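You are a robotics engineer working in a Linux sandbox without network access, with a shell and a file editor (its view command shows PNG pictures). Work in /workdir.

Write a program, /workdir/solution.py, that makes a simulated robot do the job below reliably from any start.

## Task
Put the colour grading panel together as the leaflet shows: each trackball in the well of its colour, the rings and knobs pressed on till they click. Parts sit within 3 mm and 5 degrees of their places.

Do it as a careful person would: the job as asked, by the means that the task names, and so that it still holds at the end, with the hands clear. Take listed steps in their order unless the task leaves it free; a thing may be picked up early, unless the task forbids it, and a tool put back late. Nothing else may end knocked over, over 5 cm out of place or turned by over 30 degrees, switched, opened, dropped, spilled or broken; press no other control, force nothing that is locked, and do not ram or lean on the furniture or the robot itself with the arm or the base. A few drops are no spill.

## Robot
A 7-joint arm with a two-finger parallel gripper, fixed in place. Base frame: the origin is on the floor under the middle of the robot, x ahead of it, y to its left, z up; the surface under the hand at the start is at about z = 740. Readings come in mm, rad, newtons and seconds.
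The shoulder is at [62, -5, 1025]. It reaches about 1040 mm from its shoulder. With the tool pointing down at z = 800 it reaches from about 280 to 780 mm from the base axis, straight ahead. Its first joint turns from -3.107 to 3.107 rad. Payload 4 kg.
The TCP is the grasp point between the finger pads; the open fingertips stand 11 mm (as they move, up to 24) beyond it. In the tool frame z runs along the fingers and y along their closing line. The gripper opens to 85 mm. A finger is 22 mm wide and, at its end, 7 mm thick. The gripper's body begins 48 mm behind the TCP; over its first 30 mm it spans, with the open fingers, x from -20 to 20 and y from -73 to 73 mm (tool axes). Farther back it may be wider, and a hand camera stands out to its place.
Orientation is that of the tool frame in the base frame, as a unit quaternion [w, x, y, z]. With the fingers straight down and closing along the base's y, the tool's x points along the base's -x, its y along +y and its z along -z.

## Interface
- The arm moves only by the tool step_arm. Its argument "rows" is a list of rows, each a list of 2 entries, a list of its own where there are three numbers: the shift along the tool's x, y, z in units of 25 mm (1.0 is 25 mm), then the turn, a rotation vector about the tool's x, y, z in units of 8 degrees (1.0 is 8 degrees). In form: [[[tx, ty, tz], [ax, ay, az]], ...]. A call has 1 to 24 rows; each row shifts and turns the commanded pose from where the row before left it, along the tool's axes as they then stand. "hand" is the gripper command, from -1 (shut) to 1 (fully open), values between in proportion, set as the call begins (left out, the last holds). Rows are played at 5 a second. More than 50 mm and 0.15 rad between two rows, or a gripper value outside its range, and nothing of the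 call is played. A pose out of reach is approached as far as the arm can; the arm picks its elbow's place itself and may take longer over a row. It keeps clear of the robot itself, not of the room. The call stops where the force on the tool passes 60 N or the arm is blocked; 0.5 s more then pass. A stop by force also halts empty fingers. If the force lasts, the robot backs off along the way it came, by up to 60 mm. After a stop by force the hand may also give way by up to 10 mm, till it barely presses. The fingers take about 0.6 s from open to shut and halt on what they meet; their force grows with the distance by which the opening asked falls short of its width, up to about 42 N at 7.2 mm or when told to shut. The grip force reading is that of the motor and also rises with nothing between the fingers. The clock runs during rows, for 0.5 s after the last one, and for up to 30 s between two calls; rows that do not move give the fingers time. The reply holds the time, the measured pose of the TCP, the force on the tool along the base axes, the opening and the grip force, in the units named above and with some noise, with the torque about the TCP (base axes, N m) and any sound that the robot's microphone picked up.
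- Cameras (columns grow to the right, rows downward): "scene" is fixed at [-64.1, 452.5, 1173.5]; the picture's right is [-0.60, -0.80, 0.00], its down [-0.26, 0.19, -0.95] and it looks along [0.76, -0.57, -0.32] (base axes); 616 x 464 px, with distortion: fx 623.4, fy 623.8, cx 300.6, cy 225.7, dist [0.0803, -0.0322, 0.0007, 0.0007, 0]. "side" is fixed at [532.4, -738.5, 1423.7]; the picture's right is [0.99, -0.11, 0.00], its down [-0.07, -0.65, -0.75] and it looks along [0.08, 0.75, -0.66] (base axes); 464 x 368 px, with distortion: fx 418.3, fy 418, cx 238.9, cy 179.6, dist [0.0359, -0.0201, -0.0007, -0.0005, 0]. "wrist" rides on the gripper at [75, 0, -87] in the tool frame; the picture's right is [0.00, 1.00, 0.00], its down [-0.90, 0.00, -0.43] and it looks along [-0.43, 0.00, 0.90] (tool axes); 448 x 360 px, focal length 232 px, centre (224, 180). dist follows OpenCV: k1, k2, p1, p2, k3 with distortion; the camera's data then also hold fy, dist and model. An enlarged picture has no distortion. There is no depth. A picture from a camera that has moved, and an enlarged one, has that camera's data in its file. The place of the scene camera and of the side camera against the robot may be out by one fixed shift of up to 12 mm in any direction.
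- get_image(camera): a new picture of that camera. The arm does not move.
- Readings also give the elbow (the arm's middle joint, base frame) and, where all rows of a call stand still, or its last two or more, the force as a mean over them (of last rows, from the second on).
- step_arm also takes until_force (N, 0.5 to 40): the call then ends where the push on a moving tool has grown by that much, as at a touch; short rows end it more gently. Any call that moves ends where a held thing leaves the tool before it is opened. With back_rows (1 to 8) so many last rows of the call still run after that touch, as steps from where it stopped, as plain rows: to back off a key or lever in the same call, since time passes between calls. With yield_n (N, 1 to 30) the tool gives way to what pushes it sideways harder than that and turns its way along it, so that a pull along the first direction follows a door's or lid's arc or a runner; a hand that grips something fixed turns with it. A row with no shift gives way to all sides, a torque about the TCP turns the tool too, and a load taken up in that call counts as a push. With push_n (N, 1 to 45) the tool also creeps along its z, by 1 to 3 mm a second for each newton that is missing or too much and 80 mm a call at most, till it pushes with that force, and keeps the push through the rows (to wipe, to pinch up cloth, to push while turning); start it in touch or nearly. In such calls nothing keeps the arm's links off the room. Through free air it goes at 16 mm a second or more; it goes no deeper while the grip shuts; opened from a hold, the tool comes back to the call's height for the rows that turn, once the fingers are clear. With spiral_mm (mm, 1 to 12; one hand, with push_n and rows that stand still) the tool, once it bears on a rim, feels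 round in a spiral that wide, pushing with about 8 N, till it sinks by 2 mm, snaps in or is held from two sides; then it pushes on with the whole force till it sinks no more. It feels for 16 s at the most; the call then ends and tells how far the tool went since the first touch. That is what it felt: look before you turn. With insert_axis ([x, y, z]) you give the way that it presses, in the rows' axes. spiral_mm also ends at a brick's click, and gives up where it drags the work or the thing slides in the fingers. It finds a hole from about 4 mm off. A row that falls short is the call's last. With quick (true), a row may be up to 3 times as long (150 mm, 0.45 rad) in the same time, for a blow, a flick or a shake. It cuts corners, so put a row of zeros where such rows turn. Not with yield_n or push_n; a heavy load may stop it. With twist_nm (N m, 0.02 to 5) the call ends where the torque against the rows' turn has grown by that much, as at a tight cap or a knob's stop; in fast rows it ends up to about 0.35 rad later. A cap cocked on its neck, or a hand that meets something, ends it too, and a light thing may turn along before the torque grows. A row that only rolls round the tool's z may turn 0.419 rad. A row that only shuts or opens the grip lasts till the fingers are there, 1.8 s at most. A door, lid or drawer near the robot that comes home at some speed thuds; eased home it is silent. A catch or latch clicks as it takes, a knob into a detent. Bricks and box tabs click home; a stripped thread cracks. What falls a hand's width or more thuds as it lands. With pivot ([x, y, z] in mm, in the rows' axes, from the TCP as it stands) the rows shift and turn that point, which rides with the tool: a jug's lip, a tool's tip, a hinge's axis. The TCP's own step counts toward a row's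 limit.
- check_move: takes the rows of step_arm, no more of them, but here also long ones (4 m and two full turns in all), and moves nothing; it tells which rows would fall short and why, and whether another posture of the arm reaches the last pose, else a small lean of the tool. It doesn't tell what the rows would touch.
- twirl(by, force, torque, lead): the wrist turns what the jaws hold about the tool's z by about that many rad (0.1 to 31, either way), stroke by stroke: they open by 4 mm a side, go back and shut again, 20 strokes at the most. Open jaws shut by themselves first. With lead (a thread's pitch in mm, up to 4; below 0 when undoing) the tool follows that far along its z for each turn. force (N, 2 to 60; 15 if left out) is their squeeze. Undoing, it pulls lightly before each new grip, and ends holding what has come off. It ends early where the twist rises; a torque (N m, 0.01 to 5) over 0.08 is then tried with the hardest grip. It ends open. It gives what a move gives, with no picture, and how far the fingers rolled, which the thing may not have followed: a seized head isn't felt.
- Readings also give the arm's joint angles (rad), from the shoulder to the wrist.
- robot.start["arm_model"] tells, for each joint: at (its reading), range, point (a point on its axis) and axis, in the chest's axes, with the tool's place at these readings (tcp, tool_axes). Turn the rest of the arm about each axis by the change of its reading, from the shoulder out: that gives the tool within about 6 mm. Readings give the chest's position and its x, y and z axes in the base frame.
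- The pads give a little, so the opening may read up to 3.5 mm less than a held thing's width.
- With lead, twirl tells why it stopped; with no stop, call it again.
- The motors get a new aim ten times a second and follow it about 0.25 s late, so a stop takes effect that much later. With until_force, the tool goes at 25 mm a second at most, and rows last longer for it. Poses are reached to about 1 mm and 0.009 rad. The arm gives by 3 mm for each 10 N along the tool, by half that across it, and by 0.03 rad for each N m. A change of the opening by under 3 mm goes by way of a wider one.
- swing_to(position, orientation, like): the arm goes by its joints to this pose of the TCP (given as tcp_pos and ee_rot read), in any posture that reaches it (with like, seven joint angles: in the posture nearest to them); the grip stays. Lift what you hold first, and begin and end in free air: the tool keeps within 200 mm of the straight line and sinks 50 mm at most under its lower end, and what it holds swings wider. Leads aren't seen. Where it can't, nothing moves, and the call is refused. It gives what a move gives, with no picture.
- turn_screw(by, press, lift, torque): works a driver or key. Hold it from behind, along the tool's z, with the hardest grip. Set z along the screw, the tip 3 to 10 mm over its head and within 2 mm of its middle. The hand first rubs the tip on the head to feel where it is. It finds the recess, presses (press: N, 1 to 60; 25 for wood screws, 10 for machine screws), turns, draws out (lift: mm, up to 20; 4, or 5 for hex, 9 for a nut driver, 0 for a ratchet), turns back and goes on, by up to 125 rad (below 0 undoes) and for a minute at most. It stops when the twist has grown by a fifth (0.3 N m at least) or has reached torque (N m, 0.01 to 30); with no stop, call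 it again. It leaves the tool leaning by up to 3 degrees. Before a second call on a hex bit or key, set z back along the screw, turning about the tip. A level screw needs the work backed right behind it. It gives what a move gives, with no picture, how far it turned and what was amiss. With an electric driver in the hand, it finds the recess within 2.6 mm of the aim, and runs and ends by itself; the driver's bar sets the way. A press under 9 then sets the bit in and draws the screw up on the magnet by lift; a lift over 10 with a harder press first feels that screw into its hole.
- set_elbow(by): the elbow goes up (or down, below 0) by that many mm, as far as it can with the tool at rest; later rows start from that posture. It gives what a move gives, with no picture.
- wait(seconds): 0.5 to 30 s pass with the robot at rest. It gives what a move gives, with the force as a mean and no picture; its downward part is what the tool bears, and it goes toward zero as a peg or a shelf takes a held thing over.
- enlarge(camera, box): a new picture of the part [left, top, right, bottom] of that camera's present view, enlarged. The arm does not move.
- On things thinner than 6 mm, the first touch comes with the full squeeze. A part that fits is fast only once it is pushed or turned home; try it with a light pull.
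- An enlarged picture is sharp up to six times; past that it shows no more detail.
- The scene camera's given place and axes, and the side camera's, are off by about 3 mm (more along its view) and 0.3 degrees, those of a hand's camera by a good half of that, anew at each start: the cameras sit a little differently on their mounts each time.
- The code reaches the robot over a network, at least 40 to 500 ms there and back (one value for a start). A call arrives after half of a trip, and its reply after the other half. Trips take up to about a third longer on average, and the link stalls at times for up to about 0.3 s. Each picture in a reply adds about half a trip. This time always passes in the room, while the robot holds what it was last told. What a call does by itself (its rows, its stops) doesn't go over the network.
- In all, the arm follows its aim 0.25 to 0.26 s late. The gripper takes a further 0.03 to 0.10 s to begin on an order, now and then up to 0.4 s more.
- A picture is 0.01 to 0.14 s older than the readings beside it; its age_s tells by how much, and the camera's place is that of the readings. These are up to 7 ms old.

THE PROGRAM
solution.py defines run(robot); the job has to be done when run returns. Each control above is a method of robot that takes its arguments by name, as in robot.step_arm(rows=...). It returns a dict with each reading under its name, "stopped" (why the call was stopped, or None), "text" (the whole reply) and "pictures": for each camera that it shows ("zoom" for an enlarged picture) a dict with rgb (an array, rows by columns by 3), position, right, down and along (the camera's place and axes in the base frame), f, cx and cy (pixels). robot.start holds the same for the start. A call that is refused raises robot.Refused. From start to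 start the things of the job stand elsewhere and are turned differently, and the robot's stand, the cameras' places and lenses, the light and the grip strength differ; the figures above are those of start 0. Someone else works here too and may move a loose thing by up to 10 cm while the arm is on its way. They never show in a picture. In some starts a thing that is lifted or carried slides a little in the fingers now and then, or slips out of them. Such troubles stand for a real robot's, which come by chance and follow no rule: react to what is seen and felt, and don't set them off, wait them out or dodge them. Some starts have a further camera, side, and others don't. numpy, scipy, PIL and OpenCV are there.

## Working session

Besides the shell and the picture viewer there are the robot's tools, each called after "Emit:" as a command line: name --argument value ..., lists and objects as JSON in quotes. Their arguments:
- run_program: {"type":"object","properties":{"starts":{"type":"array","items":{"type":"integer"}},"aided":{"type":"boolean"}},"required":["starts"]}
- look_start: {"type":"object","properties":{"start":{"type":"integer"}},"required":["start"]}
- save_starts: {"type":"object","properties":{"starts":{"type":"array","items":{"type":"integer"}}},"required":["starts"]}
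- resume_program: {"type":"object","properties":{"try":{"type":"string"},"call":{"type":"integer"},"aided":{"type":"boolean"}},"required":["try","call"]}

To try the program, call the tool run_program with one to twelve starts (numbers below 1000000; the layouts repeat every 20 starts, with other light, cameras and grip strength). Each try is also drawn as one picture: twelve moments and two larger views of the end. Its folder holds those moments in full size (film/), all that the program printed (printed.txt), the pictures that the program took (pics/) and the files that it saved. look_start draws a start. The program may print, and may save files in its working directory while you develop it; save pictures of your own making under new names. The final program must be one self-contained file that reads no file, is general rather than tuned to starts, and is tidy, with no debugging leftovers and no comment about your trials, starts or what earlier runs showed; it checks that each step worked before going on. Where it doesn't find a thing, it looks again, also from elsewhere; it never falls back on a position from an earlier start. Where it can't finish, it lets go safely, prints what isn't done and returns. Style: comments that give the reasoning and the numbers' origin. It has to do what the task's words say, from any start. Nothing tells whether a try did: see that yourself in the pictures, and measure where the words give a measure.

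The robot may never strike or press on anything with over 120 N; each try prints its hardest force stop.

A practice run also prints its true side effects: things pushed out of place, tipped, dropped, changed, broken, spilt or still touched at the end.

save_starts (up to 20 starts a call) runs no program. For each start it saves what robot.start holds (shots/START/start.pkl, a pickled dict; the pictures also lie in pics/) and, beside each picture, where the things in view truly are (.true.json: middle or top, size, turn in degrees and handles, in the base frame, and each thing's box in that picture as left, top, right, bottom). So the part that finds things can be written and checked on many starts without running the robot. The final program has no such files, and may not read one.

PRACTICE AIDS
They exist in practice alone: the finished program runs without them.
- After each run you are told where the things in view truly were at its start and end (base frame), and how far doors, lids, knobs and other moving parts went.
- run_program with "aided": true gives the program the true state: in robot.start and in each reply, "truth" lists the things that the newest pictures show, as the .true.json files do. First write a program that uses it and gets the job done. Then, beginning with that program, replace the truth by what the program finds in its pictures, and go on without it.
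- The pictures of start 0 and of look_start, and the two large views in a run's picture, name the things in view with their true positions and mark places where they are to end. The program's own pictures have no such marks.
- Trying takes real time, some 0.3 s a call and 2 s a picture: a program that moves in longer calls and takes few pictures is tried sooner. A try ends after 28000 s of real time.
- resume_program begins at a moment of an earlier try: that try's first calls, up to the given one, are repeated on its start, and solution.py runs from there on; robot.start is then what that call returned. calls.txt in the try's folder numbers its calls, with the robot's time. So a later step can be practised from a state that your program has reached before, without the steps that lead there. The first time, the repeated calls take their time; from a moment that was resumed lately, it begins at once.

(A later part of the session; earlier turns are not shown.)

```bash
cd /workdir && cat src/e_part.py src/f_plan.py
```

```text
# ---------------------------------------------------------------- the parts

# Radius and half height, measured from pictures like the panel's dimensions.
SIZE = {"ball": (18.0, 18.0), "ring": (29.0, 6.75), "knob": (10.2, 8.5)}
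RING_BORE = 17.1
# The height of a part's middle over the panel once it is home, and how far above that it first
# meets its collar or shaft. A ball is let go that far up, with the fingertips on the collar.
HOME = {"ball": 5.0, "ring": 7.0, "knob": 11.5}
MEETS = {"ball": 11.5, "ring": 4.3, "knob": 9.0}
SEATS = {"ball": WELLS, "ring": WELLS, "knob": SHAFTS}
SPOKES = spokes(40)


@dataclass(eq=False)
class Part:
    """A ball, ring or knob: its middle and its axis, which points to the face that ends on top.

    While a search runs, pos and axis hold many poses at once.
    """
    kind: str
    pos: np.ndarray
    axis: np.ndarray = field(default_factory=UP.copy)
    colour: str = ""
    support: float = 0.0
    failures: int = 0
    studied: bool = False

    @property
    def name(self):
        return f"{self.colour} {self.kind}".strip()

    @property
    def tilt(self):
        return angle(self.axis, UP)

    @property
    def depth(self):
        """How far its lowest point lies under its middle."""
        radius, half = SIZE[self.kind]
        return radius if self.kind == "ball" else half * abs(self.axis[2]) + radius * np.hypot(*self.axis[:2])

    def moved(self, x, ways=np.eye(3)):
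        """Shifted by x[:3] along the rows of `ways` and tipped by x[3:] radians."""
        tipped = turn(x[..., 3:] @ np.eye(3)[:2]) @ UP
        return replace(self, pos=self.pos + x[..., :3] @ ways, axis=tipped @ tilt_to(self.axis).T)

    def stood(self, spot, axis):
        """Put down on the surface at `spot`, with this axis."""
        turned = replace(self, axis=axis)
        return replace(turned, pos=spot + turned.depth * UP)

    def carried(self, pos, axes):
        """From the tool's frame into the base frame."""
        return replace(self, pos=pos + axes @ self.pos, axis=axes @ self.axis)

    def gap(self, points):
        """The distance of points from its surface, taking it as a solid ball or drum."""
        radius, half = SIZE[self.kind]
        if self.kind == "ball":
            return length(points - self.pos) - radius
        height = (points - self.pos) @ self.axis
        return corner(length(points - self.pos - height[..., None] * self.axis) - radius, np.abs(height) - half)

    def skin(self):
        """Points over its surface."""
        radius, half = SIZE[self.kind]
        if self.kind == "ball":
            circles = [(radius * np.cos(t), radius * np.sin(t)) for t in np.linspace(-1.4, 1.4, 9)]
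        else:
            circles = [(radius, -half), (radius, 2.0), (0.91 * radius, half), (0.7 * radius, 0.85 * half)]
        return self.pos + np.vstack([r * SPOKES + h * UP for r, h in circles]) @ tilt_to(self.axis).T

    def outline(self, eye):
        """The edges that a camera at `eye` sees of it."""
        pos = self.pos[..., None, :]
        if self.kind == "ball":
            back, radius = unit(eye - pos), SIZE["ball"][0]
            radial = SPOKES @ np.swapaxes(tilt_to(back[..., 0, :]), -1, -2)
            sine = radius / np.linalg.norm(eye - pos, axis=-1, keepdims=True)
            points = pos + radius * (sine * back + np.sqrt(1 - sine ** 2) * radial)
            return [Stroke("colour", 0, points, radial, np.cross(back, radial), np.ones(points.shape[:-1], bool))]

        axis = self.axis[..., None, :]
        radial = SPOKES @ np.swapaxes(tilt_to(self.axis), -1, -2)
        along = np.cross(axis, radial)

        def circle(radius, height):
            """Its points, and how squarely the wall and the top face there are turned to the camera."""
            points = pos + radius * radial + height * axis
            back = unit(eye - points)
            return points, dot(radial, back), dot(axis, back)

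        if self.kind == "ring":
            (bore, _, top), (rim, _, _), (band, wall, _), (foot, _, _) = (
                circle(*edge) for edge in ((RING_BORE, 5.3), (26.5, 6.6), (28.8, 2.3), (28.8, -6.2)))
            return [Stroke("colour", 0, points, radial, along, seen)
                    for points, seen in ((bore, top > 0), (rim, top > 0), (band, wall + 0.5 * top > 0.1),
                                         (foot, wall > 0.15))]

        # Of the black body only the silhouette shows: an edge of which just one face is seen.
        (cap, _, top), (shoulder, wall, _), (foot, low_wall, base), (bore, _, _) = (
            circle(*edge) for edge in ((7.85, 8.6), (10.0, 7.3), (10.4, -8.5), (3.2, -8.5)))
        back = eye - pos - dot(eye - pos, axis)[..., None] * axis
        sine = np.minimum(10.2 / np.linalg.norm(back, axis=-1, keepdims=True), 1)
        sides, heights = np.repeat([[-1], [1]], 8, 0), np.tile(np.linspace(-7, 6, 8), 2)[:, None]
        flank = sine * unit(back) + sides * np.sqrt(1 - sine ** 2) * np.cross(axis, unit(back))
        steep = np.broadcast_to(sine[..., 0] < 0.3, flank.shape[:-1])
        return [Stroke("grey", -1, cap, radial, along, top > 0.2),
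                Stroke("grey", 1, bore, radial, along, base < -0.3),
                Stroke("grey", 1, shoulder, radial + axis, along, (top > 0) != (wall > 0)),
                Stroke("grey", 1, foot, radial - axis, along, (base < 0) != (low_wall > 0)),
                Stroke("grey", 1, pos + 10.2 * flank + heights * axis, flank, axis + 0 * flank, steep)]


def search(picture, part, spread, seed=0):
    """A cross-entropy search for the pose that the picture agrees with best.

    `spread` gives the doubt in mm across and along the view, and in radians of tilt.
    """
    ray = unit(part.pos - picture.eye)
    ways = tilt_to(ray).T
    random = np.random.default_rng(seed)
    scale = vec(*spread)[[0, 0, 1, 2, 2]]
    mean, cover = np.zeros(5), np.eye(5)
    coarse = float(np.clip(np.round(0.5 * spread[0] * picture.scale(part.pos)), 2, 4))
    for blur in (coarse, coarse, coarse, 1.5, 1.5, 1.5):
        tries = random.multivariate_normal(mean, cover, 200)
        score = picture.agreement(part.moved(tries * scale, ways).outline(picture.eye), blur)
        best = tries[np.argsort(-score)[:16]]
        mean, cover = best.mean(0), 0.8 * np.cov(best.T) + 0.2 * cover
    return replace(part.moved(best[0] * scale, ways), support=score.max())


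def sharpen(pictures, part, spread):
    """The pose fitted to the edges themselves; `spread` is the doubt along x, y, z and in tilt."""
    x, support = refine(pictures, lambda x, picture: part.moved(x).outline(picture.eye),
                        vec(*spread, spread[-1]), (4, 2.5, 1.5), max(1, 0.35 * pictures[0].scale(part.pos)))
    return replace(part.moved(x), support=support)


def propped(ring, panel):
    """The poses in which a ring here would lean from the board's edge or the panel's down to what is below."""
    radius, half = SIZE["ring"]
    overhangs = np.linspace(0, radius, 30)
    for base, middle, size, low, high in ((panel.board, BOARD_MIDDLE, BOARD, TABLE_Z, BOARD_Z),
                                          (panel, 0, PANEL, BOARD_Z, 0)):
        away = base.local(ring.pos)[:2] - middle
        i = np.argmax(np.abs(away) - size)
        tilts = np.arcsin((high - low) / (radius + overhangs))
        beyond, offsets = abs(away[i]) - size[i], overhangs * np.cos(tilts) + half * np.sin(tilts)
        if offsets[0] - 4 < beyond < offsets[-1] + 4:
            tilt = np.interp(beyond, offsets, tilts)
            pose = replace(ring, axis=np.cos(tilt) * UP + np.sin(tilt) * np.sign(away[i]) * base.axes[:, i])
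            yield replace(pose, pos=vec(*ring.pos[:2], panel.origin[2] + low + pose.depth))


def rested(pictures, part, panel):
    """One view tells distance and tilt poorly: refit the part in each way that it could rest there."""
    ray, radius = part.pos - pictures[0].eye, SIZE[part.kind][0]

    def at(height, pose):
        return replace(pose, pos=part.pos + ray * (panel.origin[2] + height - part.pos[2]) / ray[2])

    def refit(pose, odds=0.0):
        fitted = sharpen(pictures, pose, (3, 3, 1e-3, 1e-5))
        return replace(fitted, support=fitted.support + odds)

    lying = part.kind == "knob" and abs(part.axis[2]) < 0.7
    flat = replace(part, axis=unit(part.axis * ([1, 1, 0] if lying else UP)))
    poses = [flat] + [part] * int(part.kind != "ball" and angle(part.axis, flat.axis) > 6)
    for pose, level in itertools.product(poses, (TABLE_Z, BOARD_Z, 0.0)):
        tilted, pose = pose is part, at(level + pose.depth, pose)
        off_board = (np.abs(panel.board.local(pose.pos)[:2] - BOARD_MIDDLE) - BOARD).max()
        off_panel = (np.abs(panel.local(pose.pos)[:2]) - PANEL).max()
        # What lies flat beside the board or the panel keeps most of its radius away from the edge.
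        beside = -10 if tilted else 0.7 * radius
        if {TABLE_Z: off_board > beside, BOARD_Z: off_board < 3 and off_panel > beside, 0.0: off_panel < 3}[level]:
            # A tilt needs something to lean on. A ring is wide enough to find that fairly often.
            yield refit(pose, -tilted * (0.1 if part.kind == "ring" else 0.2))
    for seat, height in itertools.product(SEATS[part.kind], (0, MEETS[part.kind])[:1 if part.kind == "ball" else 2]):
        pose = at(HOME[part.kind] + height, replace(part, axis=UP))
        if length((panel.local(pose.pos) - seat)[:2]) < 4:
            yield refit(pose, 0.1 * (part.kind == "ball"))
    for first in propped(part, panel) if part.kind == "ring" else []:
        for pose in propped(refit(at(first.pos[2] - panel.origin[2], first)), panel):
            yield refit(pose)


def locate(pictures, guess, panel, doubt):
    """Measure a loose part that lies within about `doubt` mm of `guess` in the first picture."""
    axes = [guess.axis, UP]
    if guess.kind == "knob":
        axes += [-UP, *spokes(8)]
    elif guess.kind == "ring":
        axes += 2 * [pose.axis for pose in propped(guess, panel)]
        if (np.abs(panel.local(guess.pos)[:2]) < PANEL + 10).all():
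            # On the panel it may lean any way, on a ball, a collar or a shaft.
            axes += [*unit(UP + 0.4 * spokes(6))]
    tried = [search(pictures[0], replace(guess, axis=axis), (doubt, 5, 0.1), seed) for seed, axis in enumerate(axes)]
    fitted = []
    for part in sorted(tried, key=lambda part: -part.support)[:4]:
        part = sharpen(pictures, part, (5, 5, 5, 0.3))
        # A pose that rests on nothing known needs a close view, and a sharper rim than a glossy ball's.
        close = pictures[0].scale(part.pos) > 2.5 and part.kind != "ball"
        fitted += [replace(part, support=part.support - (0.35 if close else 1)), *rested(pictures, part, panel)]
    for part in fitted:
        agreement = np.mean([picture.agreement(part.outline(picture.eye), 1.5) for picture in pictures])
        part.support = (part.support + agreement) / 2
    return max(fitted, key=lambda part: part.support)


def coloured(picture, part):
    """Whether the picture shows a ball's colour over most of its middle. Other parts have none to check."""
    return not part.colour or np.median(picture.sample(picture.images[part.colour], picture.project(part.pos + 9 * SPOKES))) > 0.2


def disc(inner, outer):
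    """A filter that takes the mean over a ring, for a grid of 1 mm."""
    radius = np.linalg.norm(level_grid(vec(0, 0, 0), 32, 1), axis=-1)
    inside = (radius >= inner) & (radius <= outer)
    return np.float32(inside / inside.sum())


def hints(picture, kind, colour, height):
    """Places at this height where simple filters on the flattened picture suggest such a part."""
    rays = unit(np.array([picture.axes @ vec(u - picture.data["cx"], v - picture.data["cy"], picture.data["f"])
                          for u, v in itertools.product((0, picture.size[0]), (0, picture.size[1]))]))
    corners = (picture.eye + rays * (picture.eye[2] - height) / np.maximum(-rays[:, 2:], 0.5))[:, :2]
    grid = level_grid(vec(*(corners.min(0) + corners.max(0)) / 2, height), np.ptp(corners, axis=0).max() // 2, 1)
    flat, shown = picture.flatten({"ball": colour, "ring": "colour", "knob": "grey"}[kind], grid)
    x, y, _ = np.moveaxis(unit(level_grid(vec(0, 0, 0), 32, 1)), -1, 0)

    def mean(image, weights):
        return cv2.filter2D(np.float32(image * shown), -1, np.float32(weights))

    if kind == "ball":
        score = mean(np.clip(flat / 0.4, 0, 1), disc(0, 15) - disc(23, 30))
    elif kind == "ring":
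        # Edges that run round a common middle, at the bore's radius and at the rim's.
        _, _, cos2, sin2 = np.moveaxis(directions(flat, 1.2, FAINT["colour"]), -1, 0)
        bore, rim = (mean(cos2, band * (y * y - x * x)) + mean(sin2, band * 2 * x * y)
                     for band in (disc(15.5, 18.5), disc(25.5, 30)))
        score = 1.3 * np.sqrt(np.maximum(bore, 0) * np.maximum(rim, 0))
    else:
        # Something small and dark, with the picture getting lighter all round it.
        dark = cv2.morphologyEx(flat, cv2.MORPH_BLACKHAT, np.uint8(disc(0, 16) > 0))
        gy, gx, _, _ = np.moveaxis(directions(flat, 1.0, FAINT["grey"]), -1, 0)
        lighter = mean(gx, disc(10, 13) * x) + mean(gy, disc(10, 13) * y)
        score = np.sqrt(np.maximum(lighter, 0) * np.maximum(mean(np.minimum(dark / 0.4, 1), disc(8, 10.5)), 0))
    return [Part(kind, grid[at], colour=colour, support=score[at]) for at in peaks(score * shown, 0.5, 21, 8)]


# The support from which a fit counts as that part. Wells, print and the robot's base reach less.
CONVINCING = {"ball": 0.3, "ring": 0.56, "knob": 0.68}


def recognise(pictures, panel, kind, colour, most, others, level=BOARD_Z):
    """Up to `most` such parts in these pictures, on the panel (level 0) or round it, besides `others`."""
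    candidates = [(hint, picture) for picture in pictures
                  for hint in hints(picture, kind, colour, panel.origin[2] + level + 10)
                  if (np.abs(panel.local(hint.pos)[:2]) < PANEL).all() == (level == 0)]
    # A ring may lie round a seated ball; otherwise no two parts share a spot.
    others = [part for part in others if (kind, part.kind) != ("ring", "ball")]
    found, tried = [], []
    for hint, picture in sorted(candidates, key=lambda candidate: -candidate[0].support):
        if sum(part.support > CONVINCING[kind] + 0.1 for part in found) == most or len(tried) == most + 6:
            break
        if any(length((hint.pos - part.pos)[:2]) < (8 if part in tried else 17) for part in others + found + tried):
            continue
        tried.append(hint)
        views = [picture] + [other for other in pictures if other is not picture
                             and other.shows(other.project(hint.skin())).all()]
        part = locate(views[:3], hint, panel, 3.5)
        if part.support > CONVINCING[kind] and all(length(part.pos - other.pos) > 12 for other in others + found):
            found.append(part)
    return sorted(found, key=lambda part: -part.support)[:most]


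# ---------------------------------------------------------------- room for the hand

# The board's fittings in the panel's frame: two handles of 7 mm rod, and three low wooden ball rests.
HANDLE_Y, HANDLE_HALF, HANDLE_Z, ROD = 288.0, 40.0, -2.3, 3.5
RESTS = [vec(x, 205, BOARD_Z) for x in (-120, -45, 30)]
# The leaflet stands behind the board and leans back. Its foot is not measured, so the hand keeps out
# of the wedge that begins a little behind the board as far as the job allows.
LEAFLET_X, LEAFLET_LEAN = 120.0, 0.45
# Seated balls, 23 mm over the panel, are the tallest things to pass.
OVERHEAD = 33.0


def finger_boxes(opening):
    """Pad tip, pad and linkage of both fingers: opposite corners in the tool's frame, and a grid pitch."""
    gap, tip = opening / 2, tip_reach(opening)
    return [(vec(-wide, side * gap, back), vec(wide, side * (gap + thick), front), pitch) for side in (-1, 1)
            for wide, thick, back, front, pitch in ((11, 7, tip - 10, tip, 3.7), (11, 13, tip - 37, tip - 10, 7),
                                                    (19, 30, -48, tip - 37, 13))]


@lru_cache(None)
def hand_points(opening):
    """Points over the fingers, the gripper's body, the wrist behind it and the camera."""
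    boxes = finger_boxes(opening) + [(vec(-20, -73, -78), vec(20, 73, -48), 20),
                                     (vec(-42, -45, -260), vec(42, 45, -78), 30),
                                     (vec(55, -46, -110), vec(95, 46, -72), 20)]
    return np.array([point for low, high, pitch in boxes for point in itertools.product(
        *(np.linspace(a, b, 1 + int(np.ceil(abs(b - a) / pitch))) for a, b in zip(low, high)))])


class Room:
    """The panel, the board and the parts on them, as things to keep clear of."""

    def __init__(self, panel, parts):
        self.panel, self.board, self.parts = panel, panel.board, parts

    def handle_gap(self, points):
        x, y, z = np.moveaxis(self.board.local(points), -1, 0)
        along, across, over = np.abs(x - BOARD_MIDDLE[0]) - HANDLE_HALF, np.abs(y) - HANDLE_Y, z - HANDLE_Z
        return np.hypot(corner(along, over), across) - ROD

    def gap(self, points):
        """Each point's distance from the nearest thing. Height counts double, as it is known better."""
        gaps = np.full(points.shape[:-1], 30.0)
        low = points[..., 2] < self.panel.origin[2] + OVERHEAD
        near = points[low]
        on_board, on_panel = self.board.local(near)[:, :2], self.panel.local(near)[:, :2]
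        z = near[:, 2] - self.panel.origin[2]
        rest, well, shaft = (np.min([length(xy - place[:2]) for place in places], 0)
                             for xy, places in ((on_board, RESTS), (on_panel, WELLS), (on_panel, SHAFTS)))
        # Upright solids, each as the level distance from its wall and the height of its top.
        solids = [(corner(*(np.abs(on_board - BOARD_MIDDLE) - BOARD).T), BOARD_Z),
                  (corner(*(np.abs(on_panel) - PANEL).T), 0), (np.abs(rest - 15.5) - 2.3, BOARD_Z + 4),
                  (well - 21.5, COLLAR_TOP), (shaft - 7, 3), (shaft - 3, SHAFT_TOP)]
        gaps[low] = np.min([2 * (z - TABLE_Z), self.handle_gap(near), *(part.gap(near) for part in self.parts),
                            *(corner(out, 2 * (z - top)) for out, top in solids)], 0)
        return gaps

    def in_leaflet(self, points):
        x, _, z = np.moveaxis(self.board.local(points), -1, 0)
        return np.maximum(x - LEAFLET_X - LEAFLET_LEAN * (z - TABLE_Z), 0)

    def threaded(self, part):
        """Whether a handle's post goes through this ring. The handles are closed, so it cannot come off."""
        feet = self.board.world(np.array([[BOARD_MIDDLE[0] + x * HANDLE_HALF, y * HANDLE_Y, 0]
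                                          for x, y in itertools.product((-1, 1), repeat=2)]))
        return part.kind == "ring" and length((feet - part.pos)[:, :2]).min() < RING_BORE

    def way_out(self, part):
        """The level slide that takes a part from under a handle, so that it can be lifted."""
        skin, heights = part.skin(), np.outer(np.arange(0, 40, 3), UP)[:, None]
        if self.handle_gap(skin + heights).min() > 2.5:
            return np.zeros(3)

        def cost(slide):
            scrape = self.gap(skin + UP + np.outer(np.arange(3, length(slide) + 1, 3), unit(slide))[:, None]).min()
            lift = self.handle_gap(skin + slide + heights).min()
            return 0.05 * length(slide) + 2 * max(5 - lift, 0) + 2 * max(2 - scrape, 0)

        return min((reach * way for reach in range(6, 60, 3) for way in spokes(12) @ self.board.axes.T), key=cost)

    def free_spots(self, near):
        """Places on the board with room to set a part down and grip it anew, the best first."""
        spots = self.board.world(level_grid(vec(*BOARD_MIDDLE, BOARD_Z), 270, 18).reshape(-1, 3))
        spots = spots[(np.abs(self.board.local(spots)[:, :2] - BOARD_MIDDLE) < BOARD - 38).all(1)]
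        around = np.vstack([radius * spokes(24) for radius in (0, 12, 24, 36, 48, 60)]) + 3 * UP
        blocked = self.gap(spots[:, None] + around) < 3
        score = np.where(blocked, length(around), 70).min(1) - 0.04 * length(spots - near)
        chosen = []
        for spot in spots[np.argsort(-score)][:40]:
            if all(length(spot - other) > 70 for other in chosen):
                chosen.append(spot)
        return chosen[:3]


# ---------------------------------------------------------------- grips

# `held` is the part in the tool's frame; `slack` is the room left at each side of it when open.
Grip = namedtuple("Grip", "cost held slack")
Stance = namedtuple("Stance", "cost pos axes")
IMPOSSIBLE = Stance(np.inf, None, None)


def grips(kind, leans):
    """Ways to hold a part across its diameter, the surest first."""
    tip = tip_reach(2 * SIZE[kind][0])
    # The pads meet a drum along a line: the knurled band of a ring, the whole wall of a knob.
    # How much of that line lies well inside the pads tells how sure the grip is.
    wall, wanted = {"ball": ((0, 0), 0), "ring": ((-6.2, 2.3), 4.3), "knob": ((-8.5, 7.3), 10.5)}[kind]
    depths = {"ball": (8.5, 6), "ring": (3.75, 2.5, 1.25, 0), "knob": (7, 5, 3.5, 2, 0.5)}[kind]
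    found = []
    for lean, aside, depth, slack in itertools.product(leans, (0, -3, 3, -6, 6), depths, (7, 4)):
        held = Part(kind, vec(aside, 0, tip - depth), attitude(0, lean).T @ UP)
        line = held.pos + np.outer(np.linspace(*wall, 30), held.axis)
        inside = np.minimum(11 - np.abs(line[:, 0]), tip - line[:, 2])
        if kind == "ball":
            hold = inside.min() / max(depths)
        else:
            hold = min(np.ptp(wall) * np.clip((inside - 0.5) / 2.5, 0, 1).mean() / wanted, 1)
        if hold > 0.45:
            found.append(Grip(4 * (1 - hold) + 0.02 * min(abs(lean), 40) + 0.05 * abs(aside) + 0.2 * (7 - slack),
                              held, slack))
    return sorted(found, key=lambda grip: grip.cost)


def stance(arm, room, grip, goal, slide=None, budget=np.inf):
    """The best tool pose that has the held part at `goal`. Parts are round, so any spin will do.

    With a `slide` (see way_out) the pose is for picking the part up, without one for putting it down.
    """
    spins = about_z(np.arange(0, 360, 10))
    level = np.cross(UP, goal.axis) if 1 < goal.tilt < 179 else room.panel.axes[:, 1]
    axes = frame(goal.axis, level) @ spins @ frame(grip.held.axis, vec(0, 1, 0)).T
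    if slide is None:
        slide = np.zeros(3)
        if 1 < goal.tilt < 50:
            # A part that is to drop onto its base may lean any way: the one that keeps the hand steepest.
            axes = spins @ axes[np.argmin(axes[:, 2, 2])]
    pos = goal.pos - axes @ grip.held.pos
    over = pos + slide + UP * max(room.panel.origin[2] + OVERHEAD + goal.depth - goal.pos[2], 0)
    ease = np.minimum(arm.ease(pos, axes), arm.ease(over, axes))
    swivel = np.abs(wrap(yaw_of(axes) - arm.bearing(goal.pos)))
    strain = 2.5 * np.maximum(0.7 - ease, 0) + 0.004 * swivel + 0.08 * np.maximum(swivel - 110, 0)
    cost = np.where(ease > 0.05, strain, np.inf)

    width = 2 * SIZE[goal.kind][0]
    shut, opened = hand_points(width), hand_points(width + 2 * grip.slack)
    paths = [(shut, np.zeros(3))] + [(opened, height * UP) for height in (0, 6, 13, 22)]
    if slide.any():
        paths += [(shut, share * slide) for share in (0.3, 0.6, 1)] + [(shut, slide + up * UP) for up in (9, 20)]
    gap = np.full(len(pos), np.inf)
    for points, offset in paths:
        live = np.flatnonzero(cost + crowding(gap) < budget)
        if not live.size:
            return IMPOSSIBLE
        hand = pos[live, None] + offset + points @ np.swapaxes(axes[live], 1, 2)
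        gap[live] = np.minimum(gap[live], room.gap(hand).min(1))
        if points is shut and not offset.any():
            cost[live] += 0.05 * room.in_leaflet(hand).max(1)
    cost = cost + crowding(gap)
    best = np.argmin(cost)
    return Stance(cost[best], pos[best], axes[best]) if cost[best] < budget else IMPOSSIBLE


def crowding(gap):
    """The cost of little room. The tool's place is good to about 1.5 mm; 6 mm is ample."""
    return np.where(gap > 1, 0.25 * np.maximum(6 - gap, 0) ** 2, np.inf)


Plan = namedtuple("Plan", "cost grip pick slide goal")


def plan_move(arm, room, part, goals, leans):
    """The cheapest grip that serves both to pick the part up and to put it at one of the goals."""
    slide = room.way_out(part)
    best = Plan(25.0, None, None, None, None)
    for grip in grips(part.kind, leans):
        if grip.cost >= best.cost:
            break
        pick = stance(arm, room, grip, part, slide, best.cost - grip.cost)
        for extra, goal in goals if np.isfinite(pick.cost) else []:
            so_far = grip.cost + pick.cost + extra
            cost = so_far + stance(arm, room, grip._replace(slack=4), goal, budget=best.cost - so_far).cost
            if cost < best.cost:
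                best = Plan(cost, grip, pick, slide, goal)
    return best


def plan_for(arm, room, part, place):
    """Take the part straight to its place if that is sound; else to a spot where it lies better."""
    gentle = (0, 10, -10, 20, -20, 30, 40)
    direct = plan_move(arm, room, part, [(0, place)], gentle[:6]) if part.tilt < 50 else None
    if direct and direct.cost < 5:
        return direct
    spots = room.free_spots(part.pos)
    if part.tilt < 50:
        staged = plan_move(arm, room, part, [(0.2 * i, part.stood(spot, UP)) for i, spot in enumerate(spots)], gentle)
        return direct if direct.cost < staged.cost + 3 and direct.grip else staged
    # A knob let go within 50 degrees of upright falls onto its base; 35 degrees leaves a fair margin.
    upright = [(0.2 * i + 0.03 * tilt, part.stood(spot, turn(vec(0, np.radians(tilt), 0)) @ UP))
               for tilt in (0, 20, 35) for i, spot in enumerate(spots)]
    righted = plan_move(arm, room, part, upright, (45, -45, 55, -55, 65, -65, 80, -80, 90, -90))
    if righted.cost < 10:
        return righted
    # Laid down with its cap away from the robot, a knob is easy to stand up at the next go.
    lying = [(0, part.stood(spot, unit((spot - arm.shoulder) * [1, 1, 0]))) for spot in spots]
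    laid = plan_move(arm, room, part, lying, (90, -90, 110, -110, 135, -135, 160, -160))
    return min(righted, laid, key=lambda plan: plan.cost)
```

```bash
cd /workdir && cat src/g_eye.py src/h_job.py
```

```text
# ---------------------------------------------------------------- looking

class Eye:
    """The hand camera: where to put it, and what to enlarge."""

    def __init__(self, robot, arm):
        self.robot, self.arm = robot, arm
        self.fix, self.offset = np.zeros(6), np.zeros(3)
        self.first = Picture(robot.start["pictures"]["wrist"], self.fix)
        self.place = arm.axes.T @ (self.first.eye - arm.pos)
        self.axes = arm.axes.T @ self.first.axes

    def align(self, pictures, poses):
        """Take out the level offset between the camera's given places and the tool's.

        The camera is rigid on the hand, so what does not turn with the tool is a fault of the readings.
        """
        terms = np.vstack([np.hstack([axes, np.eye(3)[:, :2]]) for _, axes in poses])
        given = np.concatenate([picture.data["position"] - pos for picture, (pos, _) in zip(pictures, poses)])
        self.offset = vec(*np.linalg.lstsq(terms, given, rcond=None)[0][3:], 0)
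        for picture in pictures:
            picture.data["position"] = picture.data["position"] - self.offset

    def pose(self, point, distance, yaw, lean):
        """A tool pose in easy reach, near this yaw and lean, that has `point` in view past the fingers."""
        ray = vec(-np.sin(0.2), 0, np.cos(0.2))
        poses = [(point - axes @ (distance * ray + self.place), axes, abs(dy) / 2 + abs(other - lean))
                 for dy in (0, -25, 25) for other in range(-30, 46, 5) for axes in [attitude(yaw + dy, other)]]
        return max(poses, key=lambda pose: 100 * min(self.arm.ease(*pose[:2]), 0.7) - pose[2])[:2]

    def picture(self, point, half):
        """An enlarged picture that shows at least `half` mm round `point`."""
        arm, data, size = self.arm, self.first.data, self.first.size
        seen = (point - arm.pos - arm.axes @ self.place) @ arm.axes @ self.axes
        depth = max(seen[2], 1)
        # The enlargement is sharp up to six times, so the box spans a sixth of the picture at least.
        box = np.round(size / 2 * np.clip(2 * half * data["f"] / depth / size[1], 1 / 6, 1))
        middle = np.round(np.clip(data["f"] * seen[:2] / depth + [data["cx"], data["cy"]], box, size - box))
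        reply = self.robot.enlarge(camera="wrist", box=[int(v) for v in (*(middle - box), *(middle + box))])
        zoom = reply["pictures"]["zoom"]
        picture = Picture({**zoom, "position": zoom["position"] - self.offset}, self.fix)
        picture.hide([arm.pos + np.array(list(itertools.product(*zip(low, high)))) @ arm.axes.T
                      for low, high, _ in finger_boxes(arm.opening + 1)])
        return picture


# ---------------------------------------------------------------- the job

# Speeds in mm per row. A ball that slips out keeps its speed and rolls on, so loads go slowly.
FREE, LOADED, ROLLING, CLOSE = 40, 24, 12, 9


class Job:
    def __init__(self, robot):
        self.arm = Arm(robot)
        self.eye = Eye(robot, self.arm)
        self.panel = None
        self.held = None
        self.places, self.fitted, self.loose = [], [], []

    def room(self, *without):
        """The obstacles, leaving out what lies at these parts: the part itself, or the ball inside a ring."""
        return Room(self.panel, [part for part in self.loose + self.fitted
                                 if all(length(part.pos - other.pos) > 15 for other in without)])

    def load(self):
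        """The held part in the base frame."""
        return self.held.carried(self.arm.pos, self.arm.axes)

    # ------------------------------------------------------------ moving about

    def raised(self, pos, axes):
        """This pose, lifted if need be till the hand and its load pass over everything."""
        points = np.vstack([hand_points(20), self.held.skin()]) if self.held else hand_points(20)
        return vec(*pos[:2], max(pos[2], self.panel.origin[2] + OVERHEAD - (points @ axes[2]).min())), axes

    def detour(self, start, end):
        """A pose to pass through where the straight way would leave the arm's reach."""
        arm, room = self.arm, self.room()

        def ease(*poses):
            return min(arm.ease(*arm.way(a, b, FREE)).min() for a, b in zip(poses, poses[1:]))

        def merit(via):
            pos, axes = via
            return (min(ease(start, via, end), 0.3) - 0.001 * length(pos - middle)
                    - 0.1 * room.in_leaflet(pos + hand_points(20) @ axes.T).max())

        if ease(start, end) > min(arm.ease(*start), arm.ease(*end), 0.05) - 0.05:
            return []
        middle = (start[0] + end[0]) / 2
        outward = unit((middle - arm.shoulder) * [1, 1, 0])
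        attitudes = [attitude(yaw_of(axes), lean) for _, axes in (start, end) for lean in (0, 25)] + [start[1], end[1]]
        return [max((self.raised(middle + out * outward + up * UP, axes)
                     for out in (0, -70, 70, 140) for up in (0, 70) for axes in attitudes), key=merit)]

    def travel(self, pos, axes, opening=None):
        """Up, across and down to a pose in free air."""
        arm = self.arm
        speed = FREE if not self.held else ROLLING if self.held.kind == "ball" else LOADED
        start, end = self.raised(arm.aim, arm.aim_axes), self.raised(pos, axes)
        legs = [(*start, 2 * CLOSE)] if start[0][2] > arm.aim[2] + 1 else []
        legs += [(*pose, speed) for pose in (*self.detour(start, end), end)]
        legs += [(pos, axes, CLOSE)] if end[0][2] > pos[2] + 1 else []
        arrived = arm.follow(*legs, rest=1, opening=opening)
        if not arrived and not arm.reply["stopped"]:
            # The posture has run into a joint's limit. A swing may sag by 50 mm, so it goes that much higher.
            arm.shift(55 * UP, speed)
            arm.swing(end[0] + 55 * UP, axes)
            arrived = arm.follow((pos, axes, CLOSE), rest=1, opening=opening)
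        self.check_hold()
        if not arrived:
            raise Trouble(f"the arm did not get there ({arm.reply['stopped'] or 'out of reach'})")

    def rise(self):
        self.arm.follow((*self.raised(self.arm.aim, self.arm.aim_axes), CLOSE), rest=1)

    def check_hold(self):
        if self.held and (self.arm.opening < 2 * SIZE[self.held.kind][0] - 6 or "left the tool" in self.arm.reply["text"]):
            lost, self.held = self.load(), None
            self.search_near(lost)
            raise Trouble(f"the {lost.name} slipped out")

    def view(self, point, distance, half, swivel=0, lean=10):
        self.travel(*self.eye.pose(point, distance, self.arm.bearing(point) + swivel, lean), opening=85)
        return self.eye.picture(point, half)

    # ------------------------------------------------------------ finding things

    def find_panel(self):
        """Look down on the table from high up, at one bearing after another, till the panel shows."""
        arm, first = self.arm, self.panel and self.panel.first
        ahead = arm.bearing(first.origin) if first else 0.5 * arm.bearing(arm.pos)
        for bearing, reach in itertools.product(ahead + vec(0, 40, -40, 80, -80), (540, 400)):
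            point = vec(*arm.shoulder[:2], TABLE_GUESS) + about_z(bearing) @ vec(reach, 0, 0)
            arm.swing(*self.eye.pose(point, 520, bearing, 10))
            score, panel = spot_panel(self.eye.picture(point, 400))
            if score > 0.3:
                if first:
                    panel = Panel(vec(*panel.origin[:2], first.origin[2]), panel.yaw, first)
                self.move_panel(panel)
                if self.check_panel(self.view(panel.origin, 330, 130), 12):
                    return
        raise Hopeless("the panel is nowhere to be seen")

    def move_panel(self, panel):
        for place in self.places:
            place.pos = panel.world(self.panel.local(place.pos))
        self.panel = panel

    def check_panel(self, picture, doubt):
        """Follow the panel by this picture. Returns False if it is not within about `doubt` mm of where it was."""
        picture.hide([part.skin() for part in self.fitted + ([self.load()] if self.held else [])])
        panel, support = track(self.panel, picture, doubt)
        if support > 0.55:
            self.move_panel(panel)
        return support > 0.55

    def sweep(self, reach, swivel, lean):
        """Six pictures that cover the board and the table round it, `reach` times as far as the first look."""
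        board, bearing = self.panel.board, self.arm.bearing
        across = min((board.yaw, board.yaw + 180), key=lambda yaw: abs(wrap(yaw - bearing(board.origin))))
        for x, y in ((-1, 1), (-1, 0), (-1, -1), (1, -1), (1, 0), (1, 1)):
            point = board.world(vec(BOARD_MIDDLE[0] + 105 * reach * x, 230 * reach * y, BOARD_Z))
            yield self.view(point, 380, 145 * reach, wrap(across - bearing(point)) + swivel, lean)

    def survey(self):
        """Measure the panel and the camera's errors, read the wells' colours and find the parts."""
        close = (self.view(self.panel.origin, 215, 110, swivel, lean) for swivel, lean in ((60, 0), (0, 25), (-60, 0)))
        pictures, poses = zip(*((picture, (self.arm.pos, self.arm.axes))
                                for picture in itertools.chain(self.sweep(1, 0, 10), close)))
        self.eye.align(pictures, poses)
        panel, self.eye.fix, support = calibrate(self.panel, pictures)
        if support < 0.6:
            raise Hopeless("the panel could not be measured")
        self.panel = replace(panel, first=panel)
        colours = {"ball": self.panel.colours(pictures), "ring": [""] * 3, "knob": [""] * 4}
        self.places = [Part(kind, self.panel.world(seat + HOME[kind] * UP), colour=colour)
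                       for kind in ("ball", "ring", "knob") for seat, colour in zip(SEATS[kind], colours[kind])]
        self.note(pictures, [BOARD_Z])

    def note(self, pictures, levels):
        """Add the parts not yet accounted for that these pictures show."""
        for level, place in itertools.product(levels, {place.name: place for place in self.places}.values()):
            known = self.loose + self.fitted
            missing = sum(p.name == place.name for p in self.places) - sum(p.name == place.name for p in known)
            if missing > 0:
                self.loose += recognise(pictures, self.panel, place.kind, place.colour, missing, known, level)

    def search_near(self, part):
        """Look for a part that has left its place, from straight above and then from the side."""
        count = len(self.loose)
        for swivel, lean, half in ((0, 10, 135), (50, -10, 170)):
            point = vec(*part.pos[:2], self.panel.origin[2] + BOARD_Z)
            self.note([self.view(point, 330, half, swivel, lean)], [BOARD_Z, 0])
            if len(self.loose) > count:
                return

    def choose(self, place):
        """The part to fit at this place. If none is known, look again, from elsewhere and farther round."""
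        def rank(part):
            # What has fallen on the panel goes first, as it may be in the way of the others.
            off_panel = (np.abs(self.panel.local(part.pos)[:2]) > PANEL).any()
            return self.room().threaded(part), off_panel, part.failures, length(part.pos - place.pos)

        for sweep in ((1, 25, -10), (1.4, -25, 10), None):
            parts = [part for part in self.loose if part.name == place.name]
            if parts:
                return min(parts, key=rank)
            if sweep:
                self.note(list(self.sweep(*sweep)), [BOARD_Z, 0])
        raise Hopeless(f"no {place.name} is to be seen")

    def look_at(self, part):
        """Measure a loose part from close by. It may have been moved since it was last seen."""
        pictures = [self.eye.picture(part.pos, SIZE[part.kind][0] + 24)]
        if part.studied and pictures[0].agreement(part.outline(pictures[0].eye), 2) > 0.5:
            return part
        self.loose.remove(part)
        seen = locate(pictures, part, self.panel, 2.5)
        if not (coloured(pictures[0], seen) and seen.support > max(CONVINCING[part.kind] - 0.08, 0.35)):
            found = [other for level in (BOARD_Z, 0) for other in
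                     recognise(pictures, self.panel, part.kind, part.colour, 1, self.loose + self.fitted, level)]
            if not found:
                self.search_near(part)
                raise Trouble(f"the {part.name} is no longer where it was")
            seen = found[0]
        if seen.kind == "knob" and seen.tilt > 30:
            # Only a slanting view shows which end of a fallen knob has the cap.
            pictures = [self.view(seen.pos, 175, 34, swivel, -20) for swivel in (-45, 45)] + pictures
            seen = locate(pictures, seen, self.panel, 3)
        self.loose.append(replace(seen, failures=part.failures, studied=len(pictures) > 1))
        return self.loose[-1]

    def look_at_load(self):
        """Measure the held part anew: it may have slid or tipped in the fingers."""
        arm, expected = self.arm, self.load()
        picture = self.eye.picture(expected.pos, SIZE[expected.kind][0] + 12)
        tried = [sharpen([picture], search(picture, expected, spread, seed), (3, 3, 3, 0.2))
                 for seed, spread in enumerate([(1, 1, 0.03), (2.5, 2.5, 0.1), (4, 4, 0.25)])]
        seen = max(tried, key=lambda part: part.support + picture.agreement(part.outline(picture.eye), 1.5))
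        if seen.support > 0.3:
            self.held = replace(seen, pos=(seen.pos - arm.pos) @ arm.axes, axis=seen.axis @ arm.axes)

    def is_home(self, place):
        """Whether a picture from here shows the part within the 3 mm and 5 degrees that the job allows."""
        picture = self.eye.picture(place.pos, SIZE[place.kind][0] + 22)
        if place.kind == "ball":
            # The well centres a ball, so it is enough that its colour shows there.
            return coloured(picture, place)
        seen = sharpen([picture], place, (2, 2, 0.3, 0.05))
        return seen.support > 0.45 and length(seen.pos - place.pos) < 3 and seen.tilt < 5

    # ------------------------------------------------------------ handling

    def approach(self, part, place):
        """Plan a grip, go over the part and look again, till it is seen where the plan has it."""
        arm, seen_from_here = self.arm, False
        goal = replace(place, pos=place.pos + MEETS["ball"] * UP) if place.kind == "ball" else place
        for _ in range(6):
            room = self.room(part, place)
            if room.threaded(part) and seen_from_here:
                raise Hopeless(f"a {part.name} is threaded on a closed handle of the board")
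            unsure = room.threaded(part) or part.tilt > 50 and not seen_from_here
            plan = None if unsure else plan_for(arm, room, part, goal)
            if plan and plan.grip:
                pose = self.raised(plan.pick.pos + 30 * UP, plan.pick.axes)
                if length(pose[0] - arm.aim) > 4 or length(turn_of(arm.aim_axes.T @ pose[1])) > 0.1:
                    self.travel(*pose, opening=2 * (SIZE[part.kind][0] + plan.grip.slack))
                if seen_from_here and not part.studied:
                    return part, plan
            elif seen_from_here:
                part.failures += 1
                raise Trouble(f"there is no safe grip on the {part.name}")
            else:
                self.travel(*self.eye.pose(part.pos, 190, arm.bearing(part.pos), 10), opening=85)
            seen = self.look_at(part)
            if seen is part and plan and plan.grip:
                return part, plan
            part, seen_from_here = seen, seen.studied or length(seen.pos - part.pos) < 4
        raise Trouble(f"the {part.name} does not keep still")

    def pick_up(self, part, plan):
        arm, (_, pos, axes), width = self.arm, plan.pick, 2 * SIZE[part.kind][0]
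        part.failures += 1
        arm.follow((pos + 42 * UP, axes, 2 * CLOSE), opening=width + 2 * plan.grip.slack)
        if not arm.lower(pos, np.zeros(3), (30, 16, 0), 6) and arm.pos[2] > pos[2] + 3:
            part.studied = False
            raise Trouble(f"the fingers met something beside the {part.name}")
        arm.settle(pos)
        self.loose.remove(part)
        arm.grip(0)
        if abs(arm.opening - width) > 3.5:
            arm.grip(max(arm.opening, width) + 2 * plan.grip.slack)
            self.search_near(part)
            raise Trouble(f"the fingers missed the {part.name}")
        # The pads centre the part between them and square it to their faces.
        self.held = replace(part, pos=(part.pos - arm.pos) @ arm.axes * [1, 0, 1],
                            axis=unit(part.axis @ arm.axes * [1, 0, 1]), studied=False)
        # Lift lightly at first: a part that is caught somewhere must not be torn loose.
        for move in (plan.slide + UP, 24 * UP) if plan.slide.any() else (6 * UP,):
            if not arm.shift(move, 5, until_force=12):
                self.check_hold()
                self.let_go()
                raise Trouble(f"the {part.name} is caught")

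    def bring(self, goal, height):
        """Carry the load till it is `height` over its goal, with a spin that leaves the fingers room."""
        # If the part has slid up in the fingers, the pose for a goal a little higher has to do.
        for spare in (0, 3, 6):
            _, pos, axes = stance(self.arm, self.room(goal), Grip(0, self.held, 4), replace(goal, pos=goal.pos + spare * UP))
            if pos is not None:
                return self.travel(pos + (height - spare) * UP, axes)
        raise Trouble(f"the {self.held.name} sits too badly in the fingers")

    def bring_to_seat(self, place, height):
        """Carry the load over its place, then measure both the panel and the load from there."""
        self.bring(place, height)
        if not self.check_panel(self.eye.picture(self.panel.origin, 150), 5):
            raise Trouble("the panel is no longer where it was")
        self.look_at_load()

    def let_go(self):
        part = self.load()
        self.arm.grip(2 * SIZE[part.kind][0] + 9)
        self.held = None
        self.loose.append(part)
        self.rise()
        return part

    def set_down(self, goal):
        self.bring(goal, 10)
        self.arm.shift(-14 * UP, 2, until_force=2.5)
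        self.check_hold()
        part = self.let_go()
        if part.tilt < 45:
            part.axis = UP.copy()
        part.pos[2] = self.panel.origin[2] + BOARD_Z + part.depth

    def drop_in(self, place):
        """Lower the held ball till the fingertips touch the collar, and let it drop the rest of the way."""
        self.bring_to_seat(replace(place, pos=place.pos + MEETS["ball"] * UP), 8)
        self.arm.lower(place.pos + MEETS["ball"] * UP, self.held.pos, (2, -10), 3)
        self.check_hold()
        self.arm.shift(0.5 * UP, 1)
        part = self.let_go()
        if not self.is_home(place):
            raise Trouble(f"the {part.name} is not in its well")
        return part

    def press_on(self, place):
        """Press the held ring or knob on till it clicks: by sight first, and by feel if that misses."""
        arm, meets = self.arm, MEETS[place.kind]
        for push in (12, 16, 22):
            clicks = arm.clicks
            self.bring_to_seat(place, 26)
            if self.load().tilt > 6:
                self.bring_to_seat(place, 26)
            axes = tilt_to(self.load().axis).T @ arm.aim_axes
            arm.follow((place.pos + (meets + 11) * UP - axes @ self.held.pos, axes, 5), until_force=6)
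            arm.lower(place.pos, self.held.pos, (meets + 6, meets + 2, -6), 9)
            self.check_hold()
            if arm.clicks == clicks:
                if self.load().pos[2] > place.pos[2] + meets + 5:
                    raise Trouble(f"something is in the way of the {place.name}")
                arm.shift(2.5 * UP, 2)
                arm.feel(push)
            if arm.clicks > clicks and self.load().pos[2] < place.pos[2] + 3:
                # The arm gives 0.3 mm per newton: take the push off before the fingers open.
                arm.shift(0.3 * arm.force[2] * UP, 2)
                return self.let_go()
            self.check_hold()
            arm.shift((place.pos[2] + meets + 8 - self.load().pos[2]) * UP, 3, until_force=10)
        raise Trouble(f"the {place.name} did not click")

    def put_aside(self):
        """Set the load down on a free spot, upright if that can be done, or else where the hand is."""
        load = self.load()
        for axis, spot in itertools.product((UP, load.axis), self.room().free_spots(load.pos)):
            try:
                return self.set_down(load.stood(spot, axis))
            except Trouble:
                if not self.held:
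                    return
        self.arm.shift((self.panel.origin[2] + TABLE_Z - self.load().pos[2]) * UP, 5, until_force=2.5)
        self.let_go()

    def recover(self):
        """Get the hand empty and into free air, and make sure of the panel's place."""
        if self.held:
            self.put_aside()
        self.rise()
        if not self.check_panel(self.view(self.panel.origin, 330, 130), 12):
            self.find_panel()

    def fit(self, place):
        """Get one part to its place. A fallen knob takes up to four goes even if none fails."""
        upset = False
        for _ in range(12):
            try:
                if upset:
                    self.recover()
                upset = True
                part, plan = self.approach(self.choose(place), place)
                self.pick_up(part, plan)
                if length((plan.goal.pos - place.pos)[:2]) < 1:
                    self.loose.remove(self.drop_in(place) if place.kind == "ball" else self.press_on(place))
                    self.fitted.append(place)
                    return
                self.set_down(plan.goal)
                upset = False
            except Hopeless as trouble:
                print(f"Giving up: {trouble}.")
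                break
            except Trouble as trouble:
                print(f"Trying again: {trouble}.")
        if self.held:
            self.put_aside()

    def assemble(self):
        """Balls, then rings, then knobs, as on the leaflet; then a look at every place, with the hand clear."""
        self.find_panel()
        self.survey()
        for place in self.places:
            # A ring would shut its ball out, so it goes only on a well that is filled.
            if place.kind != "ring" or any(length(part.pos - place.pos) < 5 for part in self.fitted):
                self.fit(place)
        doubtful = self.fitted
        for swivel, lean in ((0, 10), (40, -10)):
            if doubtful:
                self.check_panel(self.view(self.panel.origin, 300, 130, swivel, lean), 5)
                doubtful = [place for place in doubtful if not self.is_home(place)]
        return [place for place in self.places if place not in self.fitted or place in doubtful]


def run(robot):
    job = Job(robot)
    try:
        left = job.assemble()
        print("Not done: " + ", ".join(place.name for place in left) if left else "The panel is together.")
    except Trouble as trouble:
        print(f"Stopped, as {trouble}; {10 - len(job.fitted)} of the 10 parts are not fitted.")
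```

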